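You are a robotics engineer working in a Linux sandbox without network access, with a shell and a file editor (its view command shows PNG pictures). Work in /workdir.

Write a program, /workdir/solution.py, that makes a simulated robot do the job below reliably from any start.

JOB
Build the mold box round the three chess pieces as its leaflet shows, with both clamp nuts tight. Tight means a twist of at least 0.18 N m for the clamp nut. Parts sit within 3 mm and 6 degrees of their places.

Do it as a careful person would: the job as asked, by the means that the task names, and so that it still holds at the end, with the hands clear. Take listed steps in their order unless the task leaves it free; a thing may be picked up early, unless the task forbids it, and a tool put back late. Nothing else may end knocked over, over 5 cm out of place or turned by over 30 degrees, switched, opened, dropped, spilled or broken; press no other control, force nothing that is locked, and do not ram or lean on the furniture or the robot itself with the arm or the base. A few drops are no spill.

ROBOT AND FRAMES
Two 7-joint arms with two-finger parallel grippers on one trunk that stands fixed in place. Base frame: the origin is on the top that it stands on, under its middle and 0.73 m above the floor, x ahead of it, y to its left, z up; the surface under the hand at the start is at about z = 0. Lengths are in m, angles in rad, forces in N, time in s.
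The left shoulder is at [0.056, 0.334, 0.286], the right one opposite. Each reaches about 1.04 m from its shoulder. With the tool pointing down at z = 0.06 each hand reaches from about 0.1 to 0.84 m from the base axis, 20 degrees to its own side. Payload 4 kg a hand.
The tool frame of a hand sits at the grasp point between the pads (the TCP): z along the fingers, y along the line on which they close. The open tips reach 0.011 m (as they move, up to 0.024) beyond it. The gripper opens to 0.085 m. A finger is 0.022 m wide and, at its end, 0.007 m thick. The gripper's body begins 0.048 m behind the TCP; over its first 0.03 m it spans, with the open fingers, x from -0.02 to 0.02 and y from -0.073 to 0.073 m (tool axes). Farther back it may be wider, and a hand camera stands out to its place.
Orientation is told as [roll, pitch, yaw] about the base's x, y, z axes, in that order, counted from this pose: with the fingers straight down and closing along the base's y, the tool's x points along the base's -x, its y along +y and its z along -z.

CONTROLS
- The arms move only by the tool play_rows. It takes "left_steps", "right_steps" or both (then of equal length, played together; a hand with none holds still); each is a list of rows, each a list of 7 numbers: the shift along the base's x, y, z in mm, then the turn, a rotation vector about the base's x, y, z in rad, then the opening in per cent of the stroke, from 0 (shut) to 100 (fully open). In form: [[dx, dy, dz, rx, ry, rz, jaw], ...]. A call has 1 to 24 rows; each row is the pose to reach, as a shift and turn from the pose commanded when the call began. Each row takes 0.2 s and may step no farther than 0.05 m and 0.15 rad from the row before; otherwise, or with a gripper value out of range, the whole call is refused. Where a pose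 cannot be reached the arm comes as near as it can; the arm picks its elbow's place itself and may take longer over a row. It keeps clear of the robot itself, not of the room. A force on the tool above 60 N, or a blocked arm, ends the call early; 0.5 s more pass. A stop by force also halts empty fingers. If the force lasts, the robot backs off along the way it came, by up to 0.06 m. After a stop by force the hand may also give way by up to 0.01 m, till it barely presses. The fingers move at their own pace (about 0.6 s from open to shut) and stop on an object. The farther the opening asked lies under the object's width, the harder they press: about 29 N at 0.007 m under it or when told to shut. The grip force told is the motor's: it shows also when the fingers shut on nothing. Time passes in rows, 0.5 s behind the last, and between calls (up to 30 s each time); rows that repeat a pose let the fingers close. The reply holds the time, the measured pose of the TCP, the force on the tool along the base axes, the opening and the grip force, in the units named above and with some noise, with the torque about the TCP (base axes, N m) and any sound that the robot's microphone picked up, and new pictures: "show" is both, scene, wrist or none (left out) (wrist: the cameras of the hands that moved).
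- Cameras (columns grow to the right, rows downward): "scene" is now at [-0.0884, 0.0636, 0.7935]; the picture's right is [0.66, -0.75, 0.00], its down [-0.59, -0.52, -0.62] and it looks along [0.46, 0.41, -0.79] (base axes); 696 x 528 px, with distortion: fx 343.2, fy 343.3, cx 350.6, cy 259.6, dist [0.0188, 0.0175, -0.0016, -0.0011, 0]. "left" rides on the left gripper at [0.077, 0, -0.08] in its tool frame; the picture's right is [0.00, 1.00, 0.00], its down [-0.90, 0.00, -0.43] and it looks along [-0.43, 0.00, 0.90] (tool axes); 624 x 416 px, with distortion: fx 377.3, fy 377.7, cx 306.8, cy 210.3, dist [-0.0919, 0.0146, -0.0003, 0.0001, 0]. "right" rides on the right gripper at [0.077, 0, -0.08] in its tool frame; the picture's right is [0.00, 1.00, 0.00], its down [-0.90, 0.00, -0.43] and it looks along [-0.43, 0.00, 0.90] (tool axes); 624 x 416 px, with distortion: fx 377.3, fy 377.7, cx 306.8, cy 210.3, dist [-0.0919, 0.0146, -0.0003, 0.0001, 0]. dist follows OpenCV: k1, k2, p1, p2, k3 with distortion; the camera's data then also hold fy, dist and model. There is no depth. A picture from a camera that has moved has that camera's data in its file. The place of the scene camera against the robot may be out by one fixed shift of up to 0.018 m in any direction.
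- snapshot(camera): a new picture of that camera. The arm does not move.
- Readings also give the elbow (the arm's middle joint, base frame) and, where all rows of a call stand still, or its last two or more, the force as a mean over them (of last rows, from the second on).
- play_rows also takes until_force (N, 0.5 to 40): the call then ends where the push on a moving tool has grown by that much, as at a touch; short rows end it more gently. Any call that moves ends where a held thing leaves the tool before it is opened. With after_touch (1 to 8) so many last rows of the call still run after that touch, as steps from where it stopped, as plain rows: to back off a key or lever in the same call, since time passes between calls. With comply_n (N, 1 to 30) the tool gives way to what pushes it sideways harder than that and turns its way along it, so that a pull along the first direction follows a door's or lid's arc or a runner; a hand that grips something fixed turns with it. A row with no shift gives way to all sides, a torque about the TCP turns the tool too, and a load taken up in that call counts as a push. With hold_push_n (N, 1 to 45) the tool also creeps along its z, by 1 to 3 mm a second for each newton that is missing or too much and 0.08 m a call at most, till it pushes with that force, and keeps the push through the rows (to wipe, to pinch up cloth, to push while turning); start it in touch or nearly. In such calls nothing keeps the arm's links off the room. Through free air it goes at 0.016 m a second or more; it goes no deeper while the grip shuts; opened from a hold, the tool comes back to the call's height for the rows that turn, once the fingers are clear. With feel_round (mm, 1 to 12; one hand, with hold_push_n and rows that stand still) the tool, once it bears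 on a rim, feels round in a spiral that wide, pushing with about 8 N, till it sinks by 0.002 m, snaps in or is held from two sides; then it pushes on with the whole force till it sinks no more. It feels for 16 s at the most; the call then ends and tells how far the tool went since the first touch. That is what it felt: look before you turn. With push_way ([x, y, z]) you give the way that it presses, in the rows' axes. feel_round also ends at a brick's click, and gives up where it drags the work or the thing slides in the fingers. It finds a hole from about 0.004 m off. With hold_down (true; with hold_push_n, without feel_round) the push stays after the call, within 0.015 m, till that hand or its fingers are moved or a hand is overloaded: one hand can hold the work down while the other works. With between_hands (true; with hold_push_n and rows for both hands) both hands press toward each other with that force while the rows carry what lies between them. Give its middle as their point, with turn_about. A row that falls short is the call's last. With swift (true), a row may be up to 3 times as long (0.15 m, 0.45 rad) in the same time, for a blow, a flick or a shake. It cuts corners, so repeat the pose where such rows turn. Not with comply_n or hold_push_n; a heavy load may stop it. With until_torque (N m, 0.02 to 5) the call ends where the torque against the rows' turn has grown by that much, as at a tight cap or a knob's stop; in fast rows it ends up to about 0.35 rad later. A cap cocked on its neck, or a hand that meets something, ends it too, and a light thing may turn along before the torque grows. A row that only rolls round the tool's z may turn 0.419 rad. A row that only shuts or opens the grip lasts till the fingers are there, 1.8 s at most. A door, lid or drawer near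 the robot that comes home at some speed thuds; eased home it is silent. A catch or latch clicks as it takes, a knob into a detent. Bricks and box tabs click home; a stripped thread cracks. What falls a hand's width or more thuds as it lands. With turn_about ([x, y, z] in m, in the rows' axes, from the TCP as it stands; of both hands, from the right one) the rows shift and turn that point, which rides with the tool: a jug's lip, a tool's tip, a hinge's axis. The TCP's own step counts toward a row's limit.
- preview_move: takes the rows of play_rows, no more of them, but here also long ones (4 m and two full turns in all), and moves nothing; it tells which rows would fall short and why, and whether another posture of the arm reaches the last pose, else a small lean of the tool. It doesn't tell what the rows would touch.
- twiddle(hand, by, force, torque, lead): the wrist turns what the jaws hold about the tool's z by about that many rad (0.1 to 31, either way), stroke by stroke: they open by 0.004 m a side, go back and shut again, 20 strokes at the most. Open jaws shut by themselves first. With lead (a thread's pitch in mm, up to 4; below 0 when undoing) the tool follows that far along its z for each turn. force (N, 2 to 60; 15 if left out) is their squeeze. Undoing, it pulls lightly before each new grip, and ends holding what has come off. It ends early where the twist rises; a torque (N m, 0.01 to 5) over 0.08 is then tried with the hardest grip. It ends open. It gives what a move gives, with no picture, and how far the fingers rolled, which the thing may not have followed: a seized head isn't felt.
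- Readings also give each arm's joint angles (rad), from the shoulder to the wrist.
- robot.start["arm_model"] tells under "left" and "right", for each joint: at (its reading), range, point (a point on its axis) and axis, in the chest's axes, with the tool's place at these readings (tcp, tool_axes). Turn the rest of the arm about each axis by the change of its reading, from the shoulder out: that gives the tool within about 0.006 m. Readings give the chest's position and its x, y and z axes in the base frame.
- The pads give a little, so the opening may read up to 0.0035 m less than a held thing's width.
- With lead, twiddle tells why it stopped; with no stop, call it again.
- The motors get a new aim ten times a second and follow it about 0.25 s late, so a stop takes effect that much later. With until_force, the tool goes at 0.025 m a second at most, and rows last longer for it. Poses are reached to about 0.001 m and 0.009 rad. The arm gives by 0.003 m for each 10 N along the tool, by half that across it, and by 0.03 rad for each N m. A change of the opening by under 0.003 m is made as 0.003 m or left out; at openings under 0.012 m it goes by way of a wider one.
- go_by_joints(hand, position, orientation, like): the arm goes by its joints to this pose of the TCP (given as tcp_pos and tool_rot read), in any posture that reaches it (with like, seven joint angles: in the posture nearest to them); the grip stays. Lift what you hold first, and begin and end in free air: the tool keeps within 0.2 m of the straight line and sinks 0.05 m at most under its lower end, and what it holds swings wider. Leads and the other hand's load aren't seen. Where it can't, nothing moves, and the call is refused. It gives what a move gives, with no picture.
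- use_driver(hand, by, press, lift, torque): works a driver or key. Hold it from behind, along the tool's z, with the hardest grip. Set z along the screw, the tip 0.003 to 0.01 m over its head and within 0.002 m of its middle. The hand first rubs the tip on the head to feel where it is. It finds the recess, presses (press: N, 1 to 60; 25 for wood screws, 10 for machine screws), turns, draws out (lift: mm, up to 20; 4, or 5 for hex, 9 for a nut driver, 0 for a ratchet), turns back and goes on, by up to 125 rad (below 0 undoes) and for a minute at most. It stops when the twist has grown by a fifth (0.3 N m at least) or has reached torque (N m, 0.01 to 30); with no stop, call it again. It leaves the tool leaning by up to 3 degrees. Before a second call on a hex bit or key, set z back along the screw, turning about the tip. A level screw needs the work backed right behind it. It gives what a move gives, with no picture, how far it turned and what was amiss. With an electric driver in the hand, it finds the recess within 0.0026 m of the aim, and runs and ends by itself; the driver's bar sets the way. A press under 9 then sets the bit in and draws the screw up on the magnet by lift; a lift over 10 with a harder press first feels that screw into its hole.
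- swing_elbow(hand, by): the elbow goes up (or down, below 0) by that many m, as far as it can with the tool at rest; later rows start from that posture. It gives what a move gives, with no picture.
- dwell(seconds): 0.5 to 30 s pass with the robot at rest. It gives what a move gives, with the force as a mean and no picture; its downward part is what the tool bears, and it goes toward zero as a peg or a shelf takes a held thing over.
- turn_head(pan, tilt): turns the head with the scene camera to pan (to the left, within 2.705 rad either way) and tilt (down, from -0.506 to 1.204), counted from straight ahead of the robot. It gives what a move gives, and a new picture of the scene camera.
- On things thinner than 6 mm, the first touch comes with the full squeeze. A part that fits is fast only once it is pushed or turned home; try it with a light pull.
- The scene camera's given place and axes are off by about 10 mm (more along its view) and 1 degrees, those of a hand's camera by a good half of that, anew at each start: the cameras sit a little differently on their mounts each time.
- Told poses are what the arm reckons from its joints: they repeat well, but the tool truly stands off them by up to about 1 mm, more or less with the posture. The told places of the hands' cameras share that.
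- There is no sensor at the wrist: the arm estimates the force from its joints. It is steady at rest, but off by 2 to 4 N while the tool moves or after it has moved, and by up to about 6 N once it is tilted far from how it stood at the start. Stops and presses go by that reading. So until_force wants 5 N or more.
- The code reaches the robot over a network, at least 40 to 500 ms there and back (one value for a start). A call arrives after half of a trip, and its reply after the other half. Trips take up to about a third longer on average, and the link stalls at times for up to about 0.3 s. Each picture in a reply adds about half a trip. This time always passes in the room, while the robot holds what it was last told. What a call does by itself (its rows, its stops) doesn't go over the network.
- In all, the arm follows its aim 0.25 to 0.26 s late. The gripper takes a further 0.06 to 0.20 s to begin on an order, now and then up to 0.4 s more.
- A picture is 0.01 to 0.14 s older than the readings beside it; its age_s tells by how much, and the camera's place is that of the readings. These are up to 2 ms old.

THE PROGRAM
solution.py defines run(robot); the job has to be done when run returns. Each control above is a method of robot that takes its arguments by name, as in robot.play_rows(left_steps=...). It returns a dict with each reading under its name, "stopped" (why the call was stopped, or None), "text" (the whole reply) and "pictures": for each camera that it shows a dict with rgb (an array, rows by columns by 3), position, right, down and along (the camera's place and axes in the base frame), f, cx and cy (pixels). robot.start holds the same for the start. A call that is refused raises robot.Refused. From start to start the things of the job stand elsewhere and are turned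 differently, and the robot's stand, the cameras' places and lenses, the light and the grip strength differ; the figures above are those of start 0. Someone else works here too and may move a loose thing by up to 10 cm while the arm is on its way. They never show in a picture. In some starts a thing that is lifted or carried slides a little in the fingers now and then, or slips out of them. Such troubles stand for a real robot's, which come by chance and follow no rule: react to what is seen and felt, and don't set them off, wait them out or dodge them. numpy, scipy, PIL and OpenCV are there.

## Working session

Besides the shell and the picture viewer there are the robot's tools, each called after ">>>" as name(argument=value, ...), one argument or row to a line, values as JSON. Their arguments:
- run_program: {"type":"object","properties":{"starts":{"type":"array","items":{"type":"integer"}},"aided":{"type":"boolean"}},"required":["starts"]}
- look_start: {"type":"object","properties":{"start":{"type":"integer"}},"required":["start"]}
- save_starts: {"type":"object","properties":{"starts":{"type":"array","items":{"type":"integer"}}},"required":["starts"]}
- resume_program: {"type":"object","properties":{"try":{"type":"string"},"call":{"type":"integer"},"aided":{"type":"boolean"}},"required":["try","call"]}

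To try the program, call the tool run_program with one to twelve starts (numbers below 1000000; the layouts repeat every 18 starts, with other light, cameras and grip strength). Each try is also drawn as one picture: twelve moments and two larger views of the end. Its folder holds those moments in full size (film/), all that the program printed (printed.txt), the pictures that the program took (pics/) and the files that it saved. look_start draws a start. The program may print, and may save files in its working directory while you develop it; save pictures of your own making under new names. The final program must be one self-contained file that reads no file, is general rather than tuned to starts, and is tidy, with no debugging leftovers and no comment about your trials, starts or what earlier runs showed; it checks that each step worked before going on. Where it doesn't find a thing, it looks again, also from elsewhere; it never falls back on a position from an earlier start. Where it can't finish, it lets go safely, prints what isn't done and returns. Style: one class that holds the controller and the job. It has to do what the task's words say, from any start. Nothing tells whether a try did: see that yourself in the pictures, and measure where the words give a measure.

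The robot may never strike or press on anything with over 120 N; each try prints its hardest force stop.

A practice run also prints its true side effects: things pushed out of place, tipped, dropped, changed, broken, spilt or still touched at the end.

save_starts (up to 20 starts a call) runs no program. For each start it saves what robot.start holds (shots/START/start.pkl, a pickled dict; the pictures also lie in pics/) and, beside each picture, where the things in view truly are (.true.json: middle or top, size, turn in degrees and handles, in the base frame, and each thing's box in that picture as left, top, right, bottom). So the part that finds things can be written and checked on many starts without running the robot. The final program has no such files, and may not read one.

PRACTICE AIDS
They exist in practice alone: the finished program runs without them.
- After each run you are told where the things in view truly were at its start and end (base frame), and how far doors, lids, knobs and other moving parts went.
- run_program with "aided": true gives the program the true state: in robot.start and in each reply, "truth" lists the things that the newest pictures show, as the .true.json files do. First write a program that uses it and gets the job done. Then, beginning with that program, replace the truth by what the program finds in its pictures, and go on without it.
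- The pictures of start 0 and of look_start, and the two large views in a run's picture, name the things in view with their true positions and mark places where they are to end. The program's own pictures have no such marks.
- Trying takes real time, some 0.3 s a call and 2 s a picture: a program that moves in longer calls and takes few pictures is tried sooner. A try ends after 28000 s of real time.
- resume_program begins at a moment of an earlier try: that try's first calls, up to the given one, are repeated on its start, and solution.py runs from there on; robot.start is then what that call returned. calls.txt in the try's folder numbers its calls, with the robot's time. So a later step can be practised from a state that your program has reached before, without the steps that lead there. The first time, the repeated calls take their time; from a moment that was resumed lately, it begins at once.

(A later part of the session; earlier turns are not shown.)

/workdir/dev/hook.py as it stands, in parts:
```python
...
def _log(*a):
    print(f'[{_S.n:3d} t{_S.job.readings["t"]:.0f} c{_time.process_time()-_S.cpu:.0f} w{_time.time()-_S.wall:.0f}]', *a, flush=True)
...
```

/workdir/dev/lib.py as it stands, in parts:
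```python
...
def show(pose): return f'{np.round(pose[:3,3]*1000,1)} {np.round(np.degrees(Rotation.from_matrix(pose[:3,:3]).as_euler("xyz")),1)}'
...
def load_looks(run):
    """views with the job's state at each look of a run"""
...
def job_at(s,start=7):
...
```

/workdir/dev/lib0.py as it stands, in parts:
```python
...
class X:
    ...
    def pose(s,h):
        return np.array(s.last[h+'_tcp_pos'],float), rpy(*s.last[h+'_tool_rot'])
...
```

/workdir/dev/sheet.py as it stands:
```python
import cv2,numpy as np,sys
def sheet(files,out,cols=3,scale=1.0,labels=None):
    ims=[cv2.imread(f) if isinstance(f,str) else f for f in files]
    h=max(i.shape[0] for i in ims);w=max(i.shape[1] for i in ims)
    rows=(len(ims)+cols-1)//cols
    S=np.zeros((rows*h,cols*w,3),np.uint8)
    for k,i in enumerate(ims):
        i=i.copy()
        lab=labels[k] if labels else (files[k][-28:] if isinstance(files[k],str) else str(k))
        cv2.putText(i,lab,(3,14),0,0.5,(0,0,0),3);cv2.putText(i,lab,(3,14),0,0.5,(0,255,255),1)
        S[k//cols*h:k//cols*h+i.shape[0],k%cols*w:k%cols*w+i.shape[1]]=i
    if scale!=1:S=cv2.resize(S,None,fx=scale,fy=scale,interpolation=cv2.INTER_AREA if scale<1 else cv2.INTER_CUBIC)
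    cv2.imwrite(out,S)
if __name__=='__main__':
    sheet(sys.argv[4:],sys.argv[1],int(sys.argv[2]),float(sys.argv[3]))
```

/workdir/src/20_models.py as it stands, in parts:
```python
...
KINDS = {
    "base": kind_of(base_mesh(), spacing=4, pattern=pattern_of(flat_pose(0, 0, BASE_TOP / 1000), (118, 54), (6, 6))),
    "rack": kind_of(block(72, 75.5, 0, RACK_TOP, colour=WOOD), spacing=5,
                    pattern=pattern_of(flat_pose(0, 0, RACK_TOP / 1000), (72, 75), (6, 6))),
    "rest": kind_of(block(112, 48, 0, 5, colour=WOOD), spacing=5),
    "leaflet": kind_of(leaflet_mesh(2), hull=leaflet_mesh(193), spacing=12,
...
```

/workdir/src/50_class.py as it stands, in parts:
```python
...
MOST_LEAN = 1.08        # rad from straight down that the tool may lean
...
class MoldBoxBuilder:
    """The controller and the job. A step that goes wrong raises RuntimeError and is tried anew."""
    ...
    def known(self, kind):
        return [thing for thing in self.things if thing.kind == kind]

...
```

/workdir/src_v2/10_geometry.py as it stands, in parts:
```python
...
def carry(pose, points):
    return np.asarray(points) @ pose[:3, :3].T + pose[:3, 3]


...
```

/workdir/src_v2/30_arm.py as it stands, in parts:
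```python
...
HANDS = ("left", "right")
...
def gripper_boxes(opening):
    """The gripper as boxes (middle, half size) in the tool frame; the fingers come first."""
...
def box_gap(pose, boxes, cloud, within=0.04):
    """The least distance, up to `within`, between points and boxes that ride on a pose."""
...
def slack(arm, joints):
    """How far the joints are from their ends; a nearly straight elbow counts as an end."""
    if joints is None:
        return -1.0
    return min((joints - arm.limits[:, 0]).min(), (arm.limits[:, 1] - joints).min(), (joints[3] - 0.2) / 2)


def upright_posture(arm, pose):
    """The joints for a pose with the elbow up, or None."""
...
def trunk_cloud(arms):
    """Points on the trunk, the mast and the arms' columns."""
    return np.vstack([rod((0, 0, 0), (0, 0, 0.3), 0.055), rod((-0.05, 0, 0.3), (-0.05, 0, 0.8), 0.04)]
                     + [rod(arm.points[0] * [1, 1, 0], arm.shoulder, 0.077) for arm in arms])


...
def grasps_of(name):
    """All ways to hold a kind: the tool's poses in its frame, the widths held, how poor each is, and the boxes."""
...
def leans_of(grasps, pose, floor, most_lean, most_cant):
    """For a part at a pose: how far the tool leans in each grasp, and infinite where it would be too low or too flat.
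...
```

```bash
cd /workdir && sed -n 471,921p src/50_class.py
```

```text
            part.astray = part.sure = True
        self.things.append(part)

    def track(self, holder, view, guess=None):
        """Brings the pose of the base or the rack, and of the parts in it, up to date; tells whether it was seen."""
        start = holder.pose if guess is None else guess
        for doubt, count in ((doubt_of(1, 0.4, 0.1, 0.15), 40), (doubt_of(3, 0.4, 0.1, 1.5), 120)):
            if holder is self.base:
                result, parts = self.fit_base([view], start, doubt), [seat.part for seat in self.seats if seat.part]
            else:
                result = fit([view], KINDS["rack"].mesh, start, doubt, self.bodies(holder))
                parts = [wall for name in PARTS[ORANGE] for wall in self.loose(name) if not wall.astray]
            if result.support > 0.55 and result.count >= count:
                shift = levelled(result.pose, 0) @ inverse(holder.pose)
                for thing in [holder] + parts:
                    thing.pose = shift @ thing.pose
                return True
        return False

    def watch_base(self, views):
        """Adds a picture of the whole base to some views; the base is searched for if it has been moved."""
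        for distance in (0.3, 0.36, 0.42):
            view = self.look_at(self.base.pose[:3, 3], distance, unlike=views)
            if view is not None:
                views.append(view)
                if self.track(self.base, view) or self.track(self.base, view, levelled(self.find_base(view).pose, 0)):
                    return view
        raise RuntimeError("the mold base was not found")

    def sits(self, seat, view):
        """Whether a picture shows a seat's part in place, or None where too little of it is in sight."""
        part, others = seat.part, self.bodies(seat.part)
        if "wall" in seat.kind:
            return shows_wall(view, part, others)
        result = fit([view], KINDS[seat.kind].face, part.pose, doubt_of(1.5, 0.5, 0.5, 1.5), others, (6, 3, 2.5))
        if result.count < 40:
            return None
        return bool(result.support > 0.45 and apart(result.pose, part.pose) < 0.0025)

    def inspect(self):
        """Looks at the parts on the base; a seat whose part is plainly not in it is free again."""
        seats, views = [seat for seat in self.seats if seat.part], []
        verdicts = [[] for _ in seats]
        for _ in range(3):
            view = self.watch_base(views)
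            for seat, said in zip(seats, verdicts):
                said.append(True in said or self.sits(seat, view))
            if all(True in said or False not in said for said in verdicts):
                return
        for seat, said in zip(seats, verdicts):
            if True not in said and said.count(False) >= 2:
                print(f"a {seat.kind} is not in its seat")
                self.forget(seat.part)
                seat.part, self.tight = None, False

    # ---- Planning ----

    def hover_over(self, kind, pose, grasp, width):
        """The tool's pose over a grasp, high enough for the part to clear everything."""
        low = min(lowest(pose @ grasp, gripper_boxes(width)), height_of(kind, pose)[0])
        return shifted(pose @ grasp, UP * (self.flight() - low))

    def handling(self, hand, kind, pose, grasp, width, cloud):
        """The strain of holding a part at a pose in this grasp and of the way up from there, and the posture."""
        opening = min(width + kind.room, STROKE)
        cost, joints = self.strain(hand, pose @ grasp, opening, cloud)
        if cost < np.inf:
            cost = max(cost, self.strain(hand, self.hover_over(kind, pose, grasp, width), opening, cloud)[0])
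        return cost, joints

    def mistrust(self, hand, pose):
        """How like a grasp is to those that went wrong."""
        return sum(np.exp(4 * np.trace(pose[:3, :3].T @ other[:3, :3]) - 12) for used, other in self.failed
                   if used == hand and apart(pose, other) < 0.02)

    def plan(self, parts, places, gone=(), enough=0.0):
        """The easiest way to take one of the parts to one of the places, or None; a cost under `enough` will do."""
        kind, grasps = KINDS[parts[0].kind], grasps_of(parts[0].kind)
        ways = [(place, place.pose @ way) for place in places for way in kind.turns]
        leans = np.array([leans_of(grasps, place.holder.pose @ way, 0, 0.01 if place.stop else MOST_LEAN, 0.1)
                          for place, way in ways])
        picks, memo, best = [], {}, SimpleNamespace(cost=np.inf)
        for part, hand in product(parts, self.mounts):
            floor = height_of(kind, part.pose)[0] if part.astray else 0
            costs, cloud = leans_of(grasps, part.pose, floor, MOST_LEAN, 0.7) + grasps.poor, self.cloud(hand, [part, *gone])
            bounds = costs + leans.min(0) + 0.4
            picks += [(bounds[k], costs[k], hand, part, cloud, k) for k in np.flatnonzero(bounds < np.inf)]
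        for bound, cost, hand, part, cloud, k in sorted(picks, key=lambda pick: pick[0]):
            if best.cost <= max(bound, enough):
                break
            grasp, width = grasps.poses[k], grasps.widths[k]
            strain, joints = self.handling(hand, kind, part.pose, grasp, width, cloud)
            if strain == np.inf:
                continue
            cost += strain + self.effort(hand, joints) + self.mistrust(hand, part.pose @ grasp)
            for w in np.argsort(leans[:, k]):
                if cost + leans[w, k] + 0.2 >= best.cost:
                    break
                place, way = ways[w]
                key = hand, id(part), ((place.holder.pose @ way @ grasp).round(3) + 0.0).tobytes()
                if key not in memo:
                    memo[key] = self.handling(hand, kind, place.holder.pose @ way, grasp, width, cloud)
                strain, posture = memo[key]
                total = cost + leans[w, k] + strain + (0.04 * np.abs(posture - joints).max() if strain < np.inf else 0)
                if total < best.cost:
                    best = SimpleNamespace(cost=total, hand=hand, part=part, grasp=grasp, width=width, place=place, way=way)
        return best if best.cost < np.inf else None

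    def plan_for(self, parts, seats):
        """A plan to take a part to a seat, or else to a stop from where it can be brought nearer to one."""
        name, goals = parts[0].kind, list(seats)
        plan = self.plan(parts, seats) if "wall" in name or not parts[0].astray else None
        gone = parts if len(parts) == 1 else []
        for stance in KINDS[name].stances if plan is None else ():
            stops = [stop for stop in self.stops(name, stance, gone)
                     if self.plan([thing_of(name, pose_at(stop), stop.astray)], goals, gone, 9)]
            plan = self.plan(parts, stops) if stops else None
            if plan:
                break
            goals += stops
        return plan

    def stops(self, name, stance, gone):
        """Free places where a part can be put down in a stance: a wall on edge in the rack, all else on the table."""
        kind, racks, upright = KINDS[name], self.known("rack"), stance[2, 2] > 0.9
        if "wall" in name and abs(stance[2, 1]) < 0.5:
            places, cloud = [place for rack in racks for place in rack_places(rack, name, stance)], self.cloud(None, gone + racks)
        else:
            cloud = self.cloud(None, gone)
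            yaws = [0] if upright and len(kind.turns) == ROUND else np.arange(6) * np.pi / 3
            places = [place_of(name, self.table, resting(kind, turn((0, 0, yaw)) @ stance, (*spot, 0)), astray=not upright)
                      for spot in self.free_spots(cloud) for yaw in yaws]
        return [place for place in places if box_gap(pose_at(place), kind.box, cloud) > 0.008]

    def free_spots(self, cloud):
        """A few points of the table among the kit's things that have room round them and are easy to reach."""
        grid = np.dstack(np.meshgrid(*map(np.arange, self.area.min(0), self.area.max(0), (0.015, 0.015)))).reshape(-1, 2)
        grid = grid[Delaunay(self.area).find_simplex(grid) >= 0]
        room = KDTree(cloud[cloud[:, 2] < 0.15, :2]).query(grid)[0]
        reach = np.abs([np.linalg.norm(grid - arm.shoulder[:2], axis=1) - 0.45 for arm in self.arms.values()])
        costs, spots = np.where(room > 0.03, reach.min(0) + 0.3 * reach.max(0) - 5 * room.clip(0, 0.08), np.inf), []
        while len(spots) < 6 and costs.min() < np.inf:
            spots.append(grid[costs.argmin()])
            costs[np.linalg.norm(grid - spots[-1], axis=1) < 0.07] = np.inf
        return spots

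    # ---- Handling ----

    def measure(self, part, view):
        """Brings a part's pose up to date from close by; tells whether it is sure."""
        if part.astray:
            part.sure = shows_part(view, part, self.bodies(part))
        elif part.kind == "frame":
            result = fit([view], *body_of(part), doubt_of(4, 2, 3, 3), self.bodies(part), axes=part.pose)
            part.sure = result.support > 0.6
            if part.sure:
                part.pose = grounded(KINDS["frame"], result.pose)
        elif "wall" in part.kind:
            part.sure = self.track(self.known("rack")[0], view)
        self.notice(view)
        part.doubts += not part.sure
        if part.doubts >= 3:
            self.forget(part)
        return part.sure and any(thing is part for thing in self.things)

    def approach(self, seats):
        """Hovers over a part for one of the seats; returns the plan once a close look bears it out, else None."""
        name, kind = seats[0].kind, KINDS[seats[0].kind]
        parts = [part for part in self.loose(name) if part.astray][:1] or self.loose(name)
        plan = self.plan_for(parts, seats)
        if plan is None:
            for part in parts:
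                self.forget(part)
            raise RuntimeError(f"there is no way to take the {name}")
        for _ in range(4):
            part, hand = plan.part, plan.hand
            self.jaws[hand] = min(plan.width + kind.room, STROKE)
            self.travel(hand, self.hover_over(kind, part.pose, plan.grasp, plan.width))
            tried = hand, part.pose @ plan.grasp
            if not self.measure(part, self.look(hand)) or part.kind != name:
                self.failed.append(tried)
                return None
            plan = self.plan([part], seats if any(plan.place is seat for seat in seats) else [plan.place])
            if plan is None:
                return None
            step = step_between(self.tool(hand), self.hover_over(kind, part.pose, plan.grasp, plan.width))
            if plan.hand == hand and np.linalg.norm(step[:3]) < 0.02 and np.linalg.norm(step[3:]) < 0.3:
                return plan
        return None

    def check_load(self, hand):
        if self.load and self.width(hand) < self.load.width - 0.0042:
            name, self.load = self.load.kind, None
            self.last_seen[name] = self.tool(hand)[:3, 3] * [1, 1, 0]
            raise RuntimeError(f"the {name} slipped out of the fingers")

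    def reach_round(self, hand, part, grasp):
        """Lets the open fingers down round a part."""
        goal = part.pose @ grasp
        self.descend(hand, goal)
        if np.linalg.norm(self.tool(hand)[:3, 3] - goal[:3, 3]) > 0.0035:
            raise RuntimeError(f"the fingers did not get round the {part.kind}")

    def grip(self, plan):
        """Comes down between the pads' planes, looks once more and shuts the fingers on a part."""
        hand, part, kind = plan.hand, plan.part, KINDS[plan.part.kind]
        goal = part.pose @ plan.grasp
        way = UP - goal[2, 1] * goal[:3, 1]
        clear = height_of(kind, part.pose)[1] + 0.012 - lowest(goal, gripper_boxes(plan.width))
        self.jaws[hand] = min(plan.width + kind.room, STROKE)
        self.move(hand, self.hover_over(kind, part.pose, plan.grasp, plan.width))
        self.descend(hand, shifted(goal, way * clear / way[2]), 0.01)
        if not shows_part(self.look(hand), part, self.bodies(part)):
            raise RuntimeError(f"the {part.kind} is not where it was")
        self.reach_round(hand, part, plan.grasp)
        self.set_jaws(hand, 0)
        if not -0.0042 < self.width(hand) - plan.width < 0.002:
            raise RuntimeError(f"the fingers did not close on the {part.kind}")

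    def pick(self, plan):
        """Takes a part up. One that can't be taken is forgotten, so that it is looked for anew."""
        hand, part = plan.hand, plan.part
        self.failed.append((hand, part.pose @ plan.grasp))
        try:
            self.grip(plan)
        finally:
            self.forget(part)
        self.failed.pop()
        holder, depth = self.table, 0.0
        if "wall" in part.kind and not part.astray:
            holder, depth = self.known("rack")[0], (RACK_TOP - RACK_FLOOR) / 1000
        part.home = place_of(part.kind, holder, inverse(holder.pose) @ part.pose, depth, astray=part.astray)
        part.grip = part.taken = inverse(self.tool(hand)) @ part.pose
        self.load, part.width = part, plan.width
        self.rise(hand)
        self.check_load(hand)

    def feel_grip(self, hand, view):
        """Brings the load's pose in the fingers up to date; it is taken to have slid only where that is plain."""
        part, tool = self.load, self.tool(hand)
        face, others, pads = face_of(part), self.bodies(part), tool @ pose_of((0, 0, 0.018))
        result = fit([view], face, tool @ part.taken, np.array([1.5, 0.8, 0.4, 2, 3, 2]) / 1000, others, axes=tool)
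        if part.width > 0.01 and result.miss > 0.3:
            slid = min((fit([view], face, pads @ nudge([0, 0, slide, 0, swing, 0]) @ inverse(pads) @ tool @ part.taken,
                            np.array([2, 0.8, 3, 4, 80, 4]) / 1000, others, (10, 5, 2.5), pads)
                        for slide, swing in product((0.002, 0.007, 0.012), (0, -0.14, 0.14))), key=lambda fitted: fitted.miss)
            if slid.count >= 60 and slid.support > 0.5 and slid.miss < result.miss - 0.11:
                result, part.taken = slid, inverse(tool) @ slid.pose
        if result.support > 0.5:
            part.grip = inverse(tool) @ result.pose
        return result

    def insert(self, hand, place, way):
        """Lets the load down into a seat or a slot, from right above it."""
        part, holder, high = self.load, place.holder, self.tool(hand)[2, 3]

        def goal(height, aside=0.0):
            across = pose_at(place)[:3, 1] * aside
            return shifted(holder.pose @ way, UP * height + across) @ inverse(part.grip)

        def seated():
            self.check_load(hand)
            short, run = self.tool(hand)[2, 3] - goal(place.stop)[2, 3], place.depth - place.stop
            return short < min(run / 2, max(0.005, run / 4))

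        for aside in (0, 0, 0) if holder is self.base else (0, 0.0015, -0.0015, 0.003, -0.003):
            for height in (place.depth + 0.012, place.depth + 0.004):
                view = self.look(hand)
                if not self.track(holder, view) and holder is self.base and height > place.depth + 0.01:
                    self.watch_base([])
                    self.travel(hand, shifted(goal(0), UP * (high - goal(0)[2, 3])))
                    view = self.look(hand)
                    self.track(holder, view)
                self.feel_grip(hand, view)
                self.descend(hand, goal(height, aside), 0.01)
                self.check_load(hand)
            self.descend(hand, goal(place.stop - 0.0015, aside), 0.003)
            if not seated() and holder is self.base:
                self.play(hand, [self.tool(hand)] * 2, hold_push_n=TOUCH, feel_round=3, push_way=[0, 0, -1])
                self.descend(hand, self.at_height(hand, goal(place.stop - 0.0015)[2, 3]), 0.003)
            if seated():
                return
            self.move(hand, self.at_height(hand, high), 0.012)
            self.check_load(hand)
        raise RuntimeError(f"the {part.kind} did not go into its place")

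    def lower(self, hand, goal):
        """Lets the load down to a pose of the tool, or till it bears on something."""
        if self.descend(hand, shifted(goal, UP * 0.02), 0.01):
            self.descend(hand, shifted(goal, UP * -0.0015), 0.003)
        self.check_load(hand)

    def release(self, hand, pose):
        part, self.load = self.load, None
        part.pose, part.sure, part.seen_from, part.doubts = pose, False, np.inf, 0
        self.things.append(part)
        self.set_jaws(hand, part.width + KINDS[part.kind].room * 0.7)

    def deliver(self, hand, place, way):
        """Carries the load to a place and lets go of it there. One that was astray is to be looked over."""
        part, pose = self.load, place.holder.pose @ way
        self.travel(hand, self.hover_over(KINDS[part.kind], pose, inverse(part.grip), part.width))
        if place.depth:
            self.insert(hand, place, way)
        else:
            self.lower(hand, pose @ inverse(part.grip))
        if place.stop:
            self.roll(hand, 0.5 * np.sign(self.joints(hand)[6] or 1), hold_push_n=6)
        self.release(hand, pose_at(place))
        if place.holder is self.base:
            place.part = part
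        part.astray = place.astray or (part.astray and place.holder is not self.base)

    def let_go(self):
        """Frees the working hand. A part that is still in it goes back, or at least down where the hand is."""
        hand = self.active
        try:
            if self.load:
                self.deliver(hand, self.load.home, self.load.home.pose)
        except RuntimeError as trouble:
            print(trouble)
        if self.load:
            part = self.load
            self.lower(hand, shifted(self.tool(hand), -UP * (self.headroom(hand, self.tool(hand)) + self.flight())))
            self.release(hand, self.tool(hand) @ part.grip)
            part.astray = True
        if hand:
            if self.jaws[hand] == 0:
                self.set_jaws(hand, self.width(hand) + 0.014)
            self.rise(hand)

    # ---- The clamp nuts ----

    def roll(self, hand, angle, **options):
        tool, count = self.tool(hand), int(abs(angle) / 0.3) + 1
        self.play(hand, [tool @ flat_pose(0, 0, 0, angle * (k + 1) / count) for k in range(count)], **options)

    def twiddle(self, hand, turns, torque):
        """Turns the nut between the fingers by so many turns, or till it takes a torque; tells whether it did."""
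        left, way = 2 * np.pi * abs(turns), np.sign(turns)
        for _ in range(int(abs(turns)) + 2):
            reply = self.call("twiddle", hand=hand, by=float(way * min(left, 12.5)), force=150 * torque,
                              torque=torque, lead=float(way * PITCH))
            self.jaws[hand], left = self.width(hand), left - abs(reply["fingers rolled"])
            if reply["stopped"] and "twist" not in reply["stopped"]:
                raise RuntimeError(f"the nut could not be turned: {reply['stopped']}")
            if reply["stopped"] or left < 0.3:
                break
        return bool(reply["stopped"])

    def take_nut(self, seat):
        """Brings open fingers round a nut on its stud; returns the hand."""
        kind = KINDS["nut"]
        plan = self.plan([seat.part], [seat])
        if not plan:
            raise RuntimeError("there is no way to the nut")
        self.jaws[plan.hand] = plan.width + 0.012
        for _ in range(3):
            self.travel(plan.hand, self.hover_over(kind, seat.part.pose, plan.grasp, plan.width))
            if self.track(self.base, self.look(plan.hand)):
                self.move(plan.hand, shifted(seat.part.pose @ plan.grasp, UP * 0.022))
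                self.reach_round(plan.hand, seat.part, plan.grasp)
                return plan.hand
            self.watch_base([])
        raise RuntimeError("the mold box could not be made out over the nut")

    def screw_down(self, seat, torque, back=0.0):
        """Turns a nut till it takes a torque, and then back by some turns."""
        hand = self.take_nut(seat)
        if not self.twiddle(hand, 9, torque):
            raise RuntimeError("the nut does not get tight")
        if back:
            self.twiddle(hand, -back, torque)
        self.rise(hand)

    def clamp(self):
        """Tightens the nuts in turn; a single one would lever the frame up over the nearer wall."""
        first, second = self.seats[-2:]
        self.screw_down(second, SNUG, 0.4)
        for seat in (first, second, first):
            self.screw_down(seat, TIGHT)
        self.tight = True

    # ---- The steps ----

    def fill(self, seats):
        """Brings a part to one of the seats, which are all of one kind, or one stop nearer to them."""
        plan = self.approach(seats)
        if plan is None:
            return
        hand, place = plan.hand, plan.place
        self.pick(plan)
        self.deliver(hand, place, plan.way)
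        if place.stop:
            self.twiddle(hand, 5, SNUG)
        self.rise(hand)
        if place.part:
            view = self.look(hand)
            if not (self.track(self.base, view) and self.sits(place, view)):
                self.inspect()

    def advance(self):
        """Does the next thing that the job needs; tells whether there was one."""
        free = [seat for seat in self.seats if seat.part is None]
        unsure = [part for part in self.things if part.astray and not part.sure]
        if not self.mounts:
            self.get_bearings()
        elif not len(self.area):
            self.survey()
        elif self.upset:
            self.let_go()
            self.inspect()
        elif unsure:
            self.examine([unsure[0].kind], np.tile(middle_of(unsure[0]), (64, 1)), unsure[0])
        elif free and self.missing(free[0].kind):
            self.seek(free[0].kind)
        elif free:
            self.fill([seat for seat in free if seat.kind == free[0].kind])
        elif not self.tight:
            self.clamp()
            self.inspect()
        else:
            return False
        self.upset = False
        return True

    def run(self):
        troubles = []
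        for _ in range(ROUNDS):
            try:
                if not self.advance():
                    break
            except RuntimeError as trouble:
                print(trouble)
                troubles.append(str(trouble))
                self.upset = True
                if len(troubles) >= SETBACKS or troubles[-4:] == 4 * troubles[-1:]:
                    break
        try:
            self.let_go()
            if self.active:
                self.park(self.active)
        except RuntimeError as trouble:
            print(trouble)
        undone = [f"a {seat.kind} is not in place" for seat in self.seats if seat.part is None]
        undone += [] if self.tight else ["the clamp nuts are not tight"]
        print("Not done: " + "; ".join(undone) if undone else "The mold box is built and clamped.")


def run(robot):
    MoldBoxBuilder(robot).run()
```

```bash
cd /workdir && sed -i 's/rod(arm.points\[0\] \* \[1, 1, 0\], arm.shoulder, 0.077)/rod(arm.points[0] * [1, 1, 0], arm.shoulder, 0.064)/' src/30_arm.py && grep -n "0.064" src/30_arm.py && cat dev/t26.py dev/lib.py dev/hook.py && ls runs
```

```text
169:                     + [rod(arm.points[0] * [1, 1, 0], arm.shoulder, 0.064) for arm in arms])
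from lib import *
def say(J,p):
    if not p: return 'NONE <<<<<<'
    a,b=p.part.pose@p.grasp,p.place.holder.pose@p.way@p.grasp
    return f"{p.cost:.2f} {p.hand} lean {np.degrees(np.arccos(-a[2,2])):.0f}/{np.degrees(np.arccos(-b[2,2])):.0f} w{p.width*1000:.0f} -> {p.place.holder.kind} {pose_at(p.place)[:3,3].round(3)} tilt {np.degrees(tilt_of(p.place.pose)):.0f}"
if __name__=='__main__':
  for run in sys.argv[1:]:
    st=int(run.split('start')[1]); L=load_looks(run) if st!=1 else None
    if L is None:
        f=open('/workdir/runs/013_start1/looks.pkl','rb'); L=[]
        try:
            while 1: L.append(pickle.load(f))
        except EOFError: pass
    s=next(s for s in L if s['camera']!='scene' and s['width']<0.08); J=job_at(s,st); print('==',run,len(J.things))
    if not J.known('rest'): J.things+=[thing_of('rest',levelled(f.pose,0)) for f in J.known('frame')]
    for seat in J.seats:
        if seat.part: continue
        for hop in range(3):
            t0=time.time(); parts=J.loose(seat.kind)
            if not parts: print('   no',seat.kind); break
            p=J.plan_for(parts,[q for q in J.seats if q.kind==seat.kind and not q.part])
            if not p or p.cost>1.5 or p.place.holder is not J.base or time.time()-t0>4: print('  ',seat.kind,(p.part if p else parts[0]).pose[:2,3].round(3),say(J,p),round(time.time()-t0,1),flush=True)
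            if not p: break
            p.part.pose=pose_at(p.place)
            if p.place.holder is J.base: p.place.part=p.part; break
        if all(q.part for q in J.seats): break
import glob,json,pickle,sys,time
sys.path.insert(0,'/workdir/dev')
exec(''.join(open(f).read() for f in sorted(glob.glob('/workdir/src/*.py'))))
from sheet import sheet
np.set_printoptions(precision=4,suppress=True,linewidth=200)
def load_pic(path):
    p=json.load(open(path[:-4]+'.json')); p['rgb']=cv2.imread(path)[...,::-1].copy(); return p
def draw(view,bodies,others=(),scale=2,crop=False,size=400):
    os_=[outline(view,m,p,list(others)) for m,p in bodies]
    px=np.vstack([o.pixels for o in os_]+[np.zeros((0,2))])
    im=np.clip(view.rgb[...,::-1],0,255).astype('u1')
    if crop and len(px):
        c=(px.max(0)+px.min(0))/2; s=max(40,np.ptp(px,axis=0).max()*0.6); scale=size/2/s
        im=cv2.warpAffine(im,np.array([[scale,0,size/2-c[0]*scale],[0,scale,size/2-c[1]*scale]]),(size,size),flags=cv2.INTER_CUBIC); px=(px-c)*scale+size/2
    else:
        im=cv2.resize(im,None,fx=scale,fy=scale,interpolation=cv2.INTER_CUBIC); px=(px+0.5)*scale-0.5
    for p in px: cv2.circle(im,tuple(np.round(p).astype(int)),1 if scale>1.3 else 0,(0,0,255),-1)
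    return im
def show(pose): return f'{np.round(pose[:3,3]*1000,1)} {np.round(np.degrees(Rotation.from_matrix(pose[:3,:3]).as_euler("xyz")),1)}'
def load_view(path):
    p=load_pic(path); return view_of(p,colour_cast(p['rgb']))
def load_looks(run):
    """views with the job's state at each look of a run"""
    run=glob.glob(f'/workdir/runs/{run}*')[0]
    out=[]; f=open(f'{run}/looks.pkl','rb')
    pics={p[:-5]+'.png':json.load(open(p))['position'] for p in sorted(glob.glob(f'{run}/pics/*.json')) if 'true' not in p}
    used=set()
    while True:
        try: s=pickle.load(f)
        except EOFError: break
        c=[p for p,q in pics.items() if np.abs(np.array(q)-s['told'][:3,3]).max()<1e-6 and s['camera'] in p.split('/')[-1]]
        s['file']=([p for p in c if p not in used and '/000_' not in p] or c)[0]; used.add(s['file']); out.append(s)
    return out
def view_at(s):
    v=view_of(load_pic(s['file']),s['cast']); v.pose=s['pose']; v.camera=s['camera']; v.yaw=0
    assert np.abs(v.told-s['told']).max()<1e-3
    if s['camera'] in HANDS: v.fingers=[(finger_mesh(s['width']),s['tool'])]
    return v
def job_at(s,start=7):
    J=MoldBoxBuilder(SimpleNamespace(start=pickle.load(open(f'/workdir/shots/{start%18}/start.pkl','rb'))))
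    J.things=[SimpleNamespace(**{'astray':False,'doubts':0,**t}) for t in s['things']]; b=J.known('base')
    if b: J.base.pose=b[0].pose; J.things=[J.base]+all_but(J.things,b)
    J.mounts={h:np.eye(4) for h in HANDS}
    J.parked={h:np.vstack([rod(J.arms[h].shoulder,J.arms[h].shoulder+[0,0,0.4],0.07),rod(J.resting_pose(h,1.6*g,0.27,0)[:3,3]+[0,0,0.08],J.resting_pose(h,1.6*g,0.27,0)[:3,3]+[0,0,0.3],0.11)]) for h,g in zip(HANDS,(1,-1))}
    if b: J.area=np.vstack([carry(t.pose,KINDS[t.kind].mesh.points)[:,:2] for t in J.things if t.kind!='leaflet'])
    for seat in J.seats:
        seat.part=next((t for t in J.known(seat.kind) if np.linalg.norm(t.pose[:3,3]-pose_at(seat)[:3,3])<0.003),None)
    if s['camera'] in HANDS:
        h=s['camera']; J.active=h; J.load=s['load'] and SimpleNamespace(**{'astray':False,**s['load']})
        J.readings[h+'_tcp_pos']=s['tool'][:3,3]; J.readings[h+'_tool_rot']=tool_angles(s['tool']); J.readings[h+'_gripper_width']=s['width']
    return J


# ======== DEV HOOK (not part of the final program) ========
import time as _time, traceback as _tb, pickle as _pickle
np.set_printoptions(precision=3, suppress=True, linewidth=200)
_NAMES = {"base": "mold base", "rook": "resin rook", "bishop": "resin bishop", "pawn": "resin pawn", "post": "corner post",
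          "frame": "top frame", "nut": "clamp nut", "long wall": "long wall", "short wall": "short wall", "leaflet": "leaflet"}
def _show(pose):
    return f'{np.round(pose[:3,3]*1000,1)} {np.round(np.degrees(Rotation.from_matrix(pose[:3,:3]).as_euler("xyz")),1)}'
_S = SimpleNamespace(job=None, n=0, truth={}, view=0, cpu=_time.process_time(), drawn=0, wall=_time.time())
def _log(*a):
    print(f'[{_S.n:3d} t{_S.job.readings["t"]:.0f} c{_time.process_time()-_S.cpu:.0f} w{_time.time()-_S.wall:.0f}]', *a, flush=True)
class _Robot:
    def __init__(s, r): s.r = r; s.start = r.start; s.Refused = r.Refused; s.note(r.start)
    def note(s, reply):
        if reply.get("truth"): _S.truth = reply["truth"]
    def __getattr__(s, name):
        def f(**k):
            _S.n += 1
            reply = getattr(s.r, name)(**k); s.note(reply)
            if name == "twiddle": _log("   tw", k["by"], reply.get("fingers rolled"), reply.get("strokes"))
            if name == "play_rows" and "feel_round" in k: _log("   feel", reply["text"][-200:].replace("\n", " | "))
            if reply.get("sound") or "sound" in reply.get("text", "") or "heard" in reply.get("text", ""): _log("   SOUND", reply.get("sound"), reply["text"][-160:].replace("\n", " | "))
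            if reply.get("stopped"):
                h = k.get("hand") or ("left" if "left_steps" in k else "right")
                _log("   stopped", name, reply["stopped"], reply.get(h + "_tcp_pos"), reply.get(h + "_ft_force"), reply.get(h + "_gripper_width"))
            return reply
        return f
def _err(thing, pose=None):
    pose = thing.pose if pose is None else pose
    if thing.kind not in _NAMES: return ""
    m = carry(pose, KINDS[thing.kind].middle)
    ts = [t for t in _S.truth if t["name"] == _NAMES.get(thing.kind)]
    if thing.kind == "leaflet": m = carry(pose, (0, 0.0965, 0.1325))
    if not ts: return ""
    t = min(ts, key=lambda t: np.linalg.norm(m - t["centre"]))
    return f'err {np.round((m - t["centre"]) * 1000, 1)} yaw {(np.degrees(yaw_of(pose)) - t["yaw"] + 180) % 360 - 180:.0f} tilt {t["tilt"]}'
def _draw(view, bodies, name, others=()):
    im = cv2.resize(np.clip(view.rgb[..., ::-1], 0, 255).astype("u1"), None, fx=1.5, fy=1.5, interpolation=cv2.INTER_CUBIC)
    for k, (m, p) in enumerate(bodies):
        for q in outline(view, m, p, list(others) + bodies[:k] + bodies[k+1:]).pixels:
            cv2.circle(im, tuple(np.round((q + 0.5) * 1.5 - 0.5).astype(int)), 1, (0, 0, 255), -1)
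    cv2.imwrite(f"d{_S.n:03d}_{name}.jpg", im)
def _wrap(name, after):
    old = getattr(MoldBoxBuilder, name)
    def new(self, *a, **k):
        t = _time.process_time(); r = old(self, *a, **k); _S.cpu += _time.process_time() - _time.process_time()
        after(self, r, *a, **k); return r
    setattr(MoldBoxBuilder, name, new)
def _things(self, *a, **k):
    for t in self.things: _log("  ", t.kind, _show(t.pose), t.sure, _err(t))
_wrap("get_bearings", lambda s, r: (_log("mounts", {h: _show(m) for h, m in s.mounts.items()}), _things(s)))
_wrap("survey", _things)
_wrap("find_base", lambda s, r, v: _log("find_base", v.camera, _show(r.pose), round(r.support, 2), r.count, round(r.miss, 2)))
_wrap("unwind", lambda s, r, h, *a: _log("unwind", h, np.round(s.joints(h), 2)))
_wrap("swing", lambda s, r, h, *a: r or _log("SWING refused", h, a))
_wrap("travel", lambda s, r, h, g: _log("travel", h, np.round(g[:3, 3], 3), np.round(tool_angles(g), 2), "J", np.round(s.joints(h), 2)))
def _say(p):
    if not p: return "NONE"
    a, b = p.part.pose @ p.grasp, p.place.holder.pose @ p.way @ p.grasp
    return f"{p.part.kind} {p.part.pose[:2, 3].round(3)} {p.cost:.2f} {p.hand} lean {np.degrees(np.arccos(-a[2,2])):.0f}/{np.degrees(np.arccos(-b[2,2])):.0f} w{p.width*1000:.0f} -> {p.place.holder.kind} {pose_at(p.place)[:3,3].round(3)} tilt {np.degrees(tilt_of(p.place.pose)):.0f}"
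_wrap("plan_for", lambda s, r, *a: _log("plan", _say(r)))
_wrap("approach", lambda s, r, *a: _log("approached", _say(r)))
_wrap("measure", lambda s, r, p, v: (_log("measure", p.kind, r, _show(p.pose), _err(p)), _draw(v, [body_of(p)], "measure", s.bodies(p))))
_wrap("pick", lambda s, r, p: _log("picked", p.part.kind, "width", s.width(p.hand), "grip", _show(p.part.grip)))
_wrap("feel_grip", lambda s, r, h, v: (_log("  grip", _show(s.load.grip), round(r.support, 2), r.count, round(r.miss, 2), "w", s.width(h), _err(s.load, r.pose)),
      _draw(v, [(face_of(s.load), r.pose)], "grip", s.bodies(s.load))))
_wrap("track", lambda s, r, h, *a: _log("  track", h.kind, r, _show(h.pose), _err(h)))
_wrap("insert", lambda s, r, h, p, w: _log("inserted", p.kind, p.holder.kind, s.readings[h + "_ft_force"]))
_wrap("fill", lambda s, r, seats: _AID and _log("filled", [(t["name"], np.round(1000 * carry(inverse(s.base.pose), t["centre"]), 1), t["tilt"], t["foot_top_z"]) for t in _S.truth if t["name"] == _NAMES[seats[0].kind]]))
def _tr(self, *names):
    return [(t["name"][-5:], np.round(1000 * carry(inverse(self.base.pose), t["centre"]), 1).tolist(), t["yaw"], t["tilt"]) for t in _S.truth if t["name"] in names]
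_wrap("sits", lambda s, r, seat, v: r or (_log("  sits", seat.kind, seat.pose[:2, 3], r), r is False and _draw(v, [(KINDS[seat.kind].face, seat.part.pose)], "sits_" + seat.kind[:4], s.bodies(seat.part))))
_wrap("inspect", lambda s, r: _log("inspected"))
_wrap("twiddle", lambda s, r, h, turns, torque: (_log("twiddle", h, turns, torque, r, _show(s.tool(h))), _AID and (s.call("snapshot", camera=h), _log("     ", _tr(s, "clamp nut", "top frame", "mold base")))))
_wrap("deliver", lambda s, r, h, p, w: _log("delivered", p.kind, p.holder.kind, _show(pose_at(p))))
_wrap("seek", lambda s, r, k: _log("sought", k))
_wrap("examine", lambda s, r, names, spots, *a: _log("examined", names, spots[16].round(3)))
_wrap("settle", lambda s, r, name, pose: _log("SETTLE", name, _show(pose), "astray" * s.things[-1].astray, _err(s.things[-1])))
_wrap("forget", lambda s, r, p: _log("  forget", p.kind, p.pose[:3, 3].round(3)))
def _dump(self, *a):
    state = {k: v for k, v in vars(self).items() if k not in ("robot", "overview", "album")}
    state["readings"] = {k: v for k, v in state["readings"].items() if k not in ("pictures", "truth")}
    _pickle.dump(state, open(f"state_{_S.n:03d}.pkl", "wb"))
_wrap("advance", _dump)
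_oldshows = shows_part
def shows_part(view, part, others):
    before = part.pose; r = _oldshows(view, part, others)
    _log("  shows", part.kind, r, np.round(1000 * (part.pose - before)[:3, 3], 1), _err(part))
    if not r: _draw(view, [body_of(part)], "shows", others)
    return r
_AID = False
_RESUME = None
_look = MoldBoxBuilder.look
def _looked(self, camera, picture=None):
    view = _look(self, camera, picture)
    state = dict(n=_S.n, camera=camera, pose=view.pose, told=view.told, cast=np.median(self.casts[camera], axis=0), things=[dict(vars(t)) for t in self.things],
                 load=self.load and dict(vars(self.load)), tool=camera in HANDS and self.tool(camera), width=camera in HANDS and self.width(camera), truth=_S.truth)
    with open("looks.pkl", "ab") as f: _pickle.dump(state, f)
    return view
MoldBoxBuilder.look = _looked
def run(robot):
    global _AID
    print("wall", _time.strftime("%H:%M:%S"))
    _AID = bool(robot.start.get("truth"))
    if _RESUME:
        import base64, zlib
        _S.job = MoldBoxBuilder.__new__(MoldBoxBuilder)
        vars(_S.job).update(_pickle.loads(zlib.decompress(base64.b64decode(_RESUME[1]))), robot=_Robot(robot), overview=[], album=[])
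        _S.job.readings.update(robot.start); _S.n = _RESUME[0]
        if "_after_resume" in globals(): _after_resume(_S.job)
    else:
        _S.job = MoldBoxBuilder(_Robot(robot))
    try: _S.job.run()
    except Exception: _tb.print_exc(file=__import__("sys").stdout)
    _log("end")
002_start1
003_start7
004_start7
005_start7
006_start7
007_start7
008_start7
009_start7
010_start7
011_start7
012_start0
012_start6
013_start1
013_start15
013_start2
013_start3
013_start4
013_start5
014_start10
014_start11
014_start12
014_start13
014_start14
014_start7
014_start8
014_start9
015_start5
016_start5
```

```bash
cd /workdir && python3 - <<'E'
import re
s=open('src/50_class.py').read()
s=s.replace("""            except RuntimeError as trouble:
                print(trouble)
                troubles.append""","""            except (RuntimeError, ValueError, cv2.error) as trouble:
                print(trouble)
                troubles.append""")
open('src/50_class.py','w').write(s)
h=open('dev/hook.py').read()
if '_adv' not in h:
    h=h.replace('_oldshows = shows_part','''_adv = MoldBoxBuilder.advance
def _advance(self):
    try: return _adv(self)
    except Exception as e:
        _log("TROUBLE", repr(e))
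        if not isinstance(e, RuntimeError): _tb.print_exc(file=__import__("sys").stdout)
        raise
MoldBoxBuilder.advance = _advance
_oldshows = shows_part''')
    h=h.replace('''    _log("end")''','''    _log("end")
    print(("." * 99 + "\\n") * 0 + " " * 2500 + "end")''')
open('dev/hook.py','w').write(h)
E
cd dev && (timeout 500 python3 t26.py 013_start1 013_start3 > /tmp/a.txt 2>&1 & timeout 500 python3 t26.py 013_start15 014_start13 > /tmp/b.txt 2>&1; wait; cat /tmp/a.txt /tmp/b.txt)
```

```text
== 013_start1 18
   bishop [0.267 0.287] 2.03 left lean 10/10 w18 -> base [0.369 0.428 0.011] tilt 0 6.1
   pawn [0.316 0.635] 1.47 left lean 0/0 w18 -> base [0.369 0.391 0.011] tilt 0 5.4
   post [0.218 0.238] 2.05 left lean 20/20 w20 -> base [0.333 0.362 0.008] tilt 0 2.4
   short wall [0.373 0.684] 1.49 left lean 0/0 w5 -> base [0.369 0.498 0.016] tilt 0 4.5
   short wall [0.373 0.604] 1.70 left lean 0/0 w5 -> base [0.369 0.362 0.016] tilt 0 2.1
   frame [0.23  0.445] 2.85 left lean 20/20 w16 -> base [0.369 0.43  0.078] tilt 0 7.8
   nut [0.145 0.54 ] 1.72 left lean 20/20 w26 -> table [0.419 0.187 0.   ] tilt 0 8.0
   nut [0.142 0.357] 3.62 right lean 30/30 w26 -> table [0.419 0.187 0.   ] tilt 0 5.4
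== 013_start3 18
   post [0.209 0.21 ] 2.07 left lean 20/20 w20 -> base [0.285 0.412 0.008] tilt 0 4.3
   post [0.215 0.278] 2.02 left lean 20/20 w20 -> base [0.357 0.412 0.008] tilt 0 2.3
   short wall [0.326 0.734] 1.52 left lean 0/0 w5 -> base [0.321 0.548 0.016] tilt 0 3.9
   short wall [0.325 0.654] 1.82 left lean 0/0 w5 -> base [0.321 0.412 0.016] tilt 0 2.4
   frame [0.181 0.48 ] 2.62 left lean 21/20 w16 -> base [0.321 0.48  0.078] tilt 0 2.2
   nut [0.127 0.69 ] 1.24 left lean 0/0 w26 -> base [0.321 0.582 0.086] tilt 0 5.4
   nut [0.076 0.684] 1.55 left lean 0/0 w26 -> base [0.321 0.378 0.086] tilt 0 1.7
== 013_start15 17
   bishop [ 0.155 -0.285] NONE <<<<<< 18.2
   short wall [ 0.607 -0.074] 1.51 right lean 0/0 w5 -> base [ 0.499 -0.07   0.016] tilt 0 4.7
   short wall [ 0.687 -0.074] 1.69 right lean 0/0 w5 -> base [ 0.363 -0.069  0.016] tilt 0 1.5
   long wall [ 0.727 -0.075] 1.83 right lean 20/20 w5 -> base [ 0.431 -0.106  0.016] tilt 0 0.2
   frame [0.448 0.071] 1.56 right lean 0/0 w16 -> base [ 0.431 -0.07   0.078] tilt 0 9.4
   nut [ 0.488 -0.159] 1.34 right lean 0/0 w26 -> base [ 0.533 -0.07   0.086] tilt 0 7.9
== 014_start13 18
   bishop [0.217 0.122] 1.51 right lean 10/10 w18 -> base [0.318 0.355 0.011] tilt 0 5.1
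   pawn [0.228 0.061] 1.45 right lean 10/10 w18 -> base [0.322 0.319 0.011] tilt 0 6.2
   post [0.048 0.241] 3.28 right lean 30/30 w20 -> base [0.273 0.42  0.008] tilt 0 3.4
   short wall [0.325 0.675] 1.88 left lean 0/0 w5 -> base [0.308 0.425 0.016] tilt 0 5.9
   short wall [0.326 0.595] 1.96 left lean 0/0 w5 -> base [0.326 0.29  0.016] tilt 0 2.3
   frame [0.18 0.38] 2.82 right lean 10/10 w16 -> base [0.317 0.357 0.078] tilt 0 2.6
   nut [0.174 0.706] 1.40 left lean 0/0 w26 -> base [0.304 0.458 0.086] tilt 0 4.0
   nut [0.183 0.569] 2.08 left lean 0/0 w26 -> base [0.331 0.256 0.086] tilt 0 1.8
```

```bash
cd /workdir/dev && cat > t27.py <<'E'
from lib import *
L=load_looks('013_start15')
s=next(s for s in L if s['camera']!='scene' and s['width']<0.08); J=job_at(s,15)
for t in J.things: print(t.kind,show(t.pose))
part=J.known('bishop')[0]; kind=KINDS['bishop']; G=grasps_of('bishop')
print(len(G.poses))
leans=leans_of(G,part.pose,0,MOST_LEAN,0.7)
for hand in HANDS:
    cloud=J.cloud(hand,[part]); rows=[]
    for k in np.flatnonzero(leans<np.inf):
        p=part.pose@G.poses[k]
        j=upright_posture(J.arms[hand],p); m=slack(J.arms[hand],j)
        gaps={t.kind+str(i):box_gap(p,gripper_boxes(G.widths[k]+kind.room),carry(t.pose,KINDS[t.kind].cloud)) for i,t in enumerate(J.things) if t is not part}
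        gaps['trunk']=box_gap(p,gripper_boxes(G.widths[k]+kind.room),J.trunk); gaps['parked']=box_gap(p,gripper_boxes(G.widths[k]+kind.room),J.parked[HANDS[hand=='left']])
        w=min(gaps,key=gaps.get); rows.append((m>0.08,gaps[w],w,np.degrees(leans[k]).round(),round(m,2),(-p[:2,2]).round(2),p[2,0].round(2)))
    for r in sorted(rows,key=lambda r:(-r[0],-r[1]))[:12]: print(hand,r)
E
python3 t27.py
```

```text
base [430.8 -69.6   0. ] [  0.    0.  179.7]
leaflet [ 389.1 -198.8    1. ] [  0.    0.3 179.3]
frame [447.7  70.7  12.4] [-0.1 -0.1  0.7]
rack [666.9 -74.3   0.8] [  0.    0.  -90.3]
short wall [606.8 -73.9   4.4] [  0.    0.  -90.3]
long wall [646.8 -74.2   4.4] [  0.    0.  -90.3]
short wall [686.8 -74.4   4.4] [  0.    0.  -90.3]
long wall [726.8 -74.6   4.4] [  0.    0.  -90.3]
pawn [235.4  12.7  -0.1] [0. 0. 0.]
nut [ 487.7 -159.4   -0.8] [-0. -0. -0.]
post [526.4 164.3   0. ] [-0.  -0.  61.6]
post [ 219.2 -133.    -0. ] [-0.   0.  85.9]
post [215.1  72.7  -0. ] [  0.    0.  -92.8]
rook [296.7 162.2   0. ] [ 0. -0.  0.]
nut [634.6 201.5  -0.1] [-0. -0.  0.]
post [138.4 -23.9  -0. ] [-0.  -0.  79.8]
bishop [ 154.9 -285.4    0. ] [ 0.  0. -0.]
2050Traceback (most recent call last):
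  File "/workdir/dev/t27.py", line 16, in <module>
    for r in sorted(rows,key=lambda r:(-r[0],-r[1]))[:12]: print(hand,r)
             ~~~~~~^^^^^^^^^^^^^^^^^^^^^^^^^^^^^^^^^
  File "/workdir/dev/t27.py", line 16, in <lambda>
    for r in sorted(rows,key=lambda r:(-r[0],-r[1]))[:12]: print(hand,r)
                                       ^^^^^
TypeError: The numpy boolean negative, the `-` operator, is not supported, use the `~` operator or the logical_not function instead.
```

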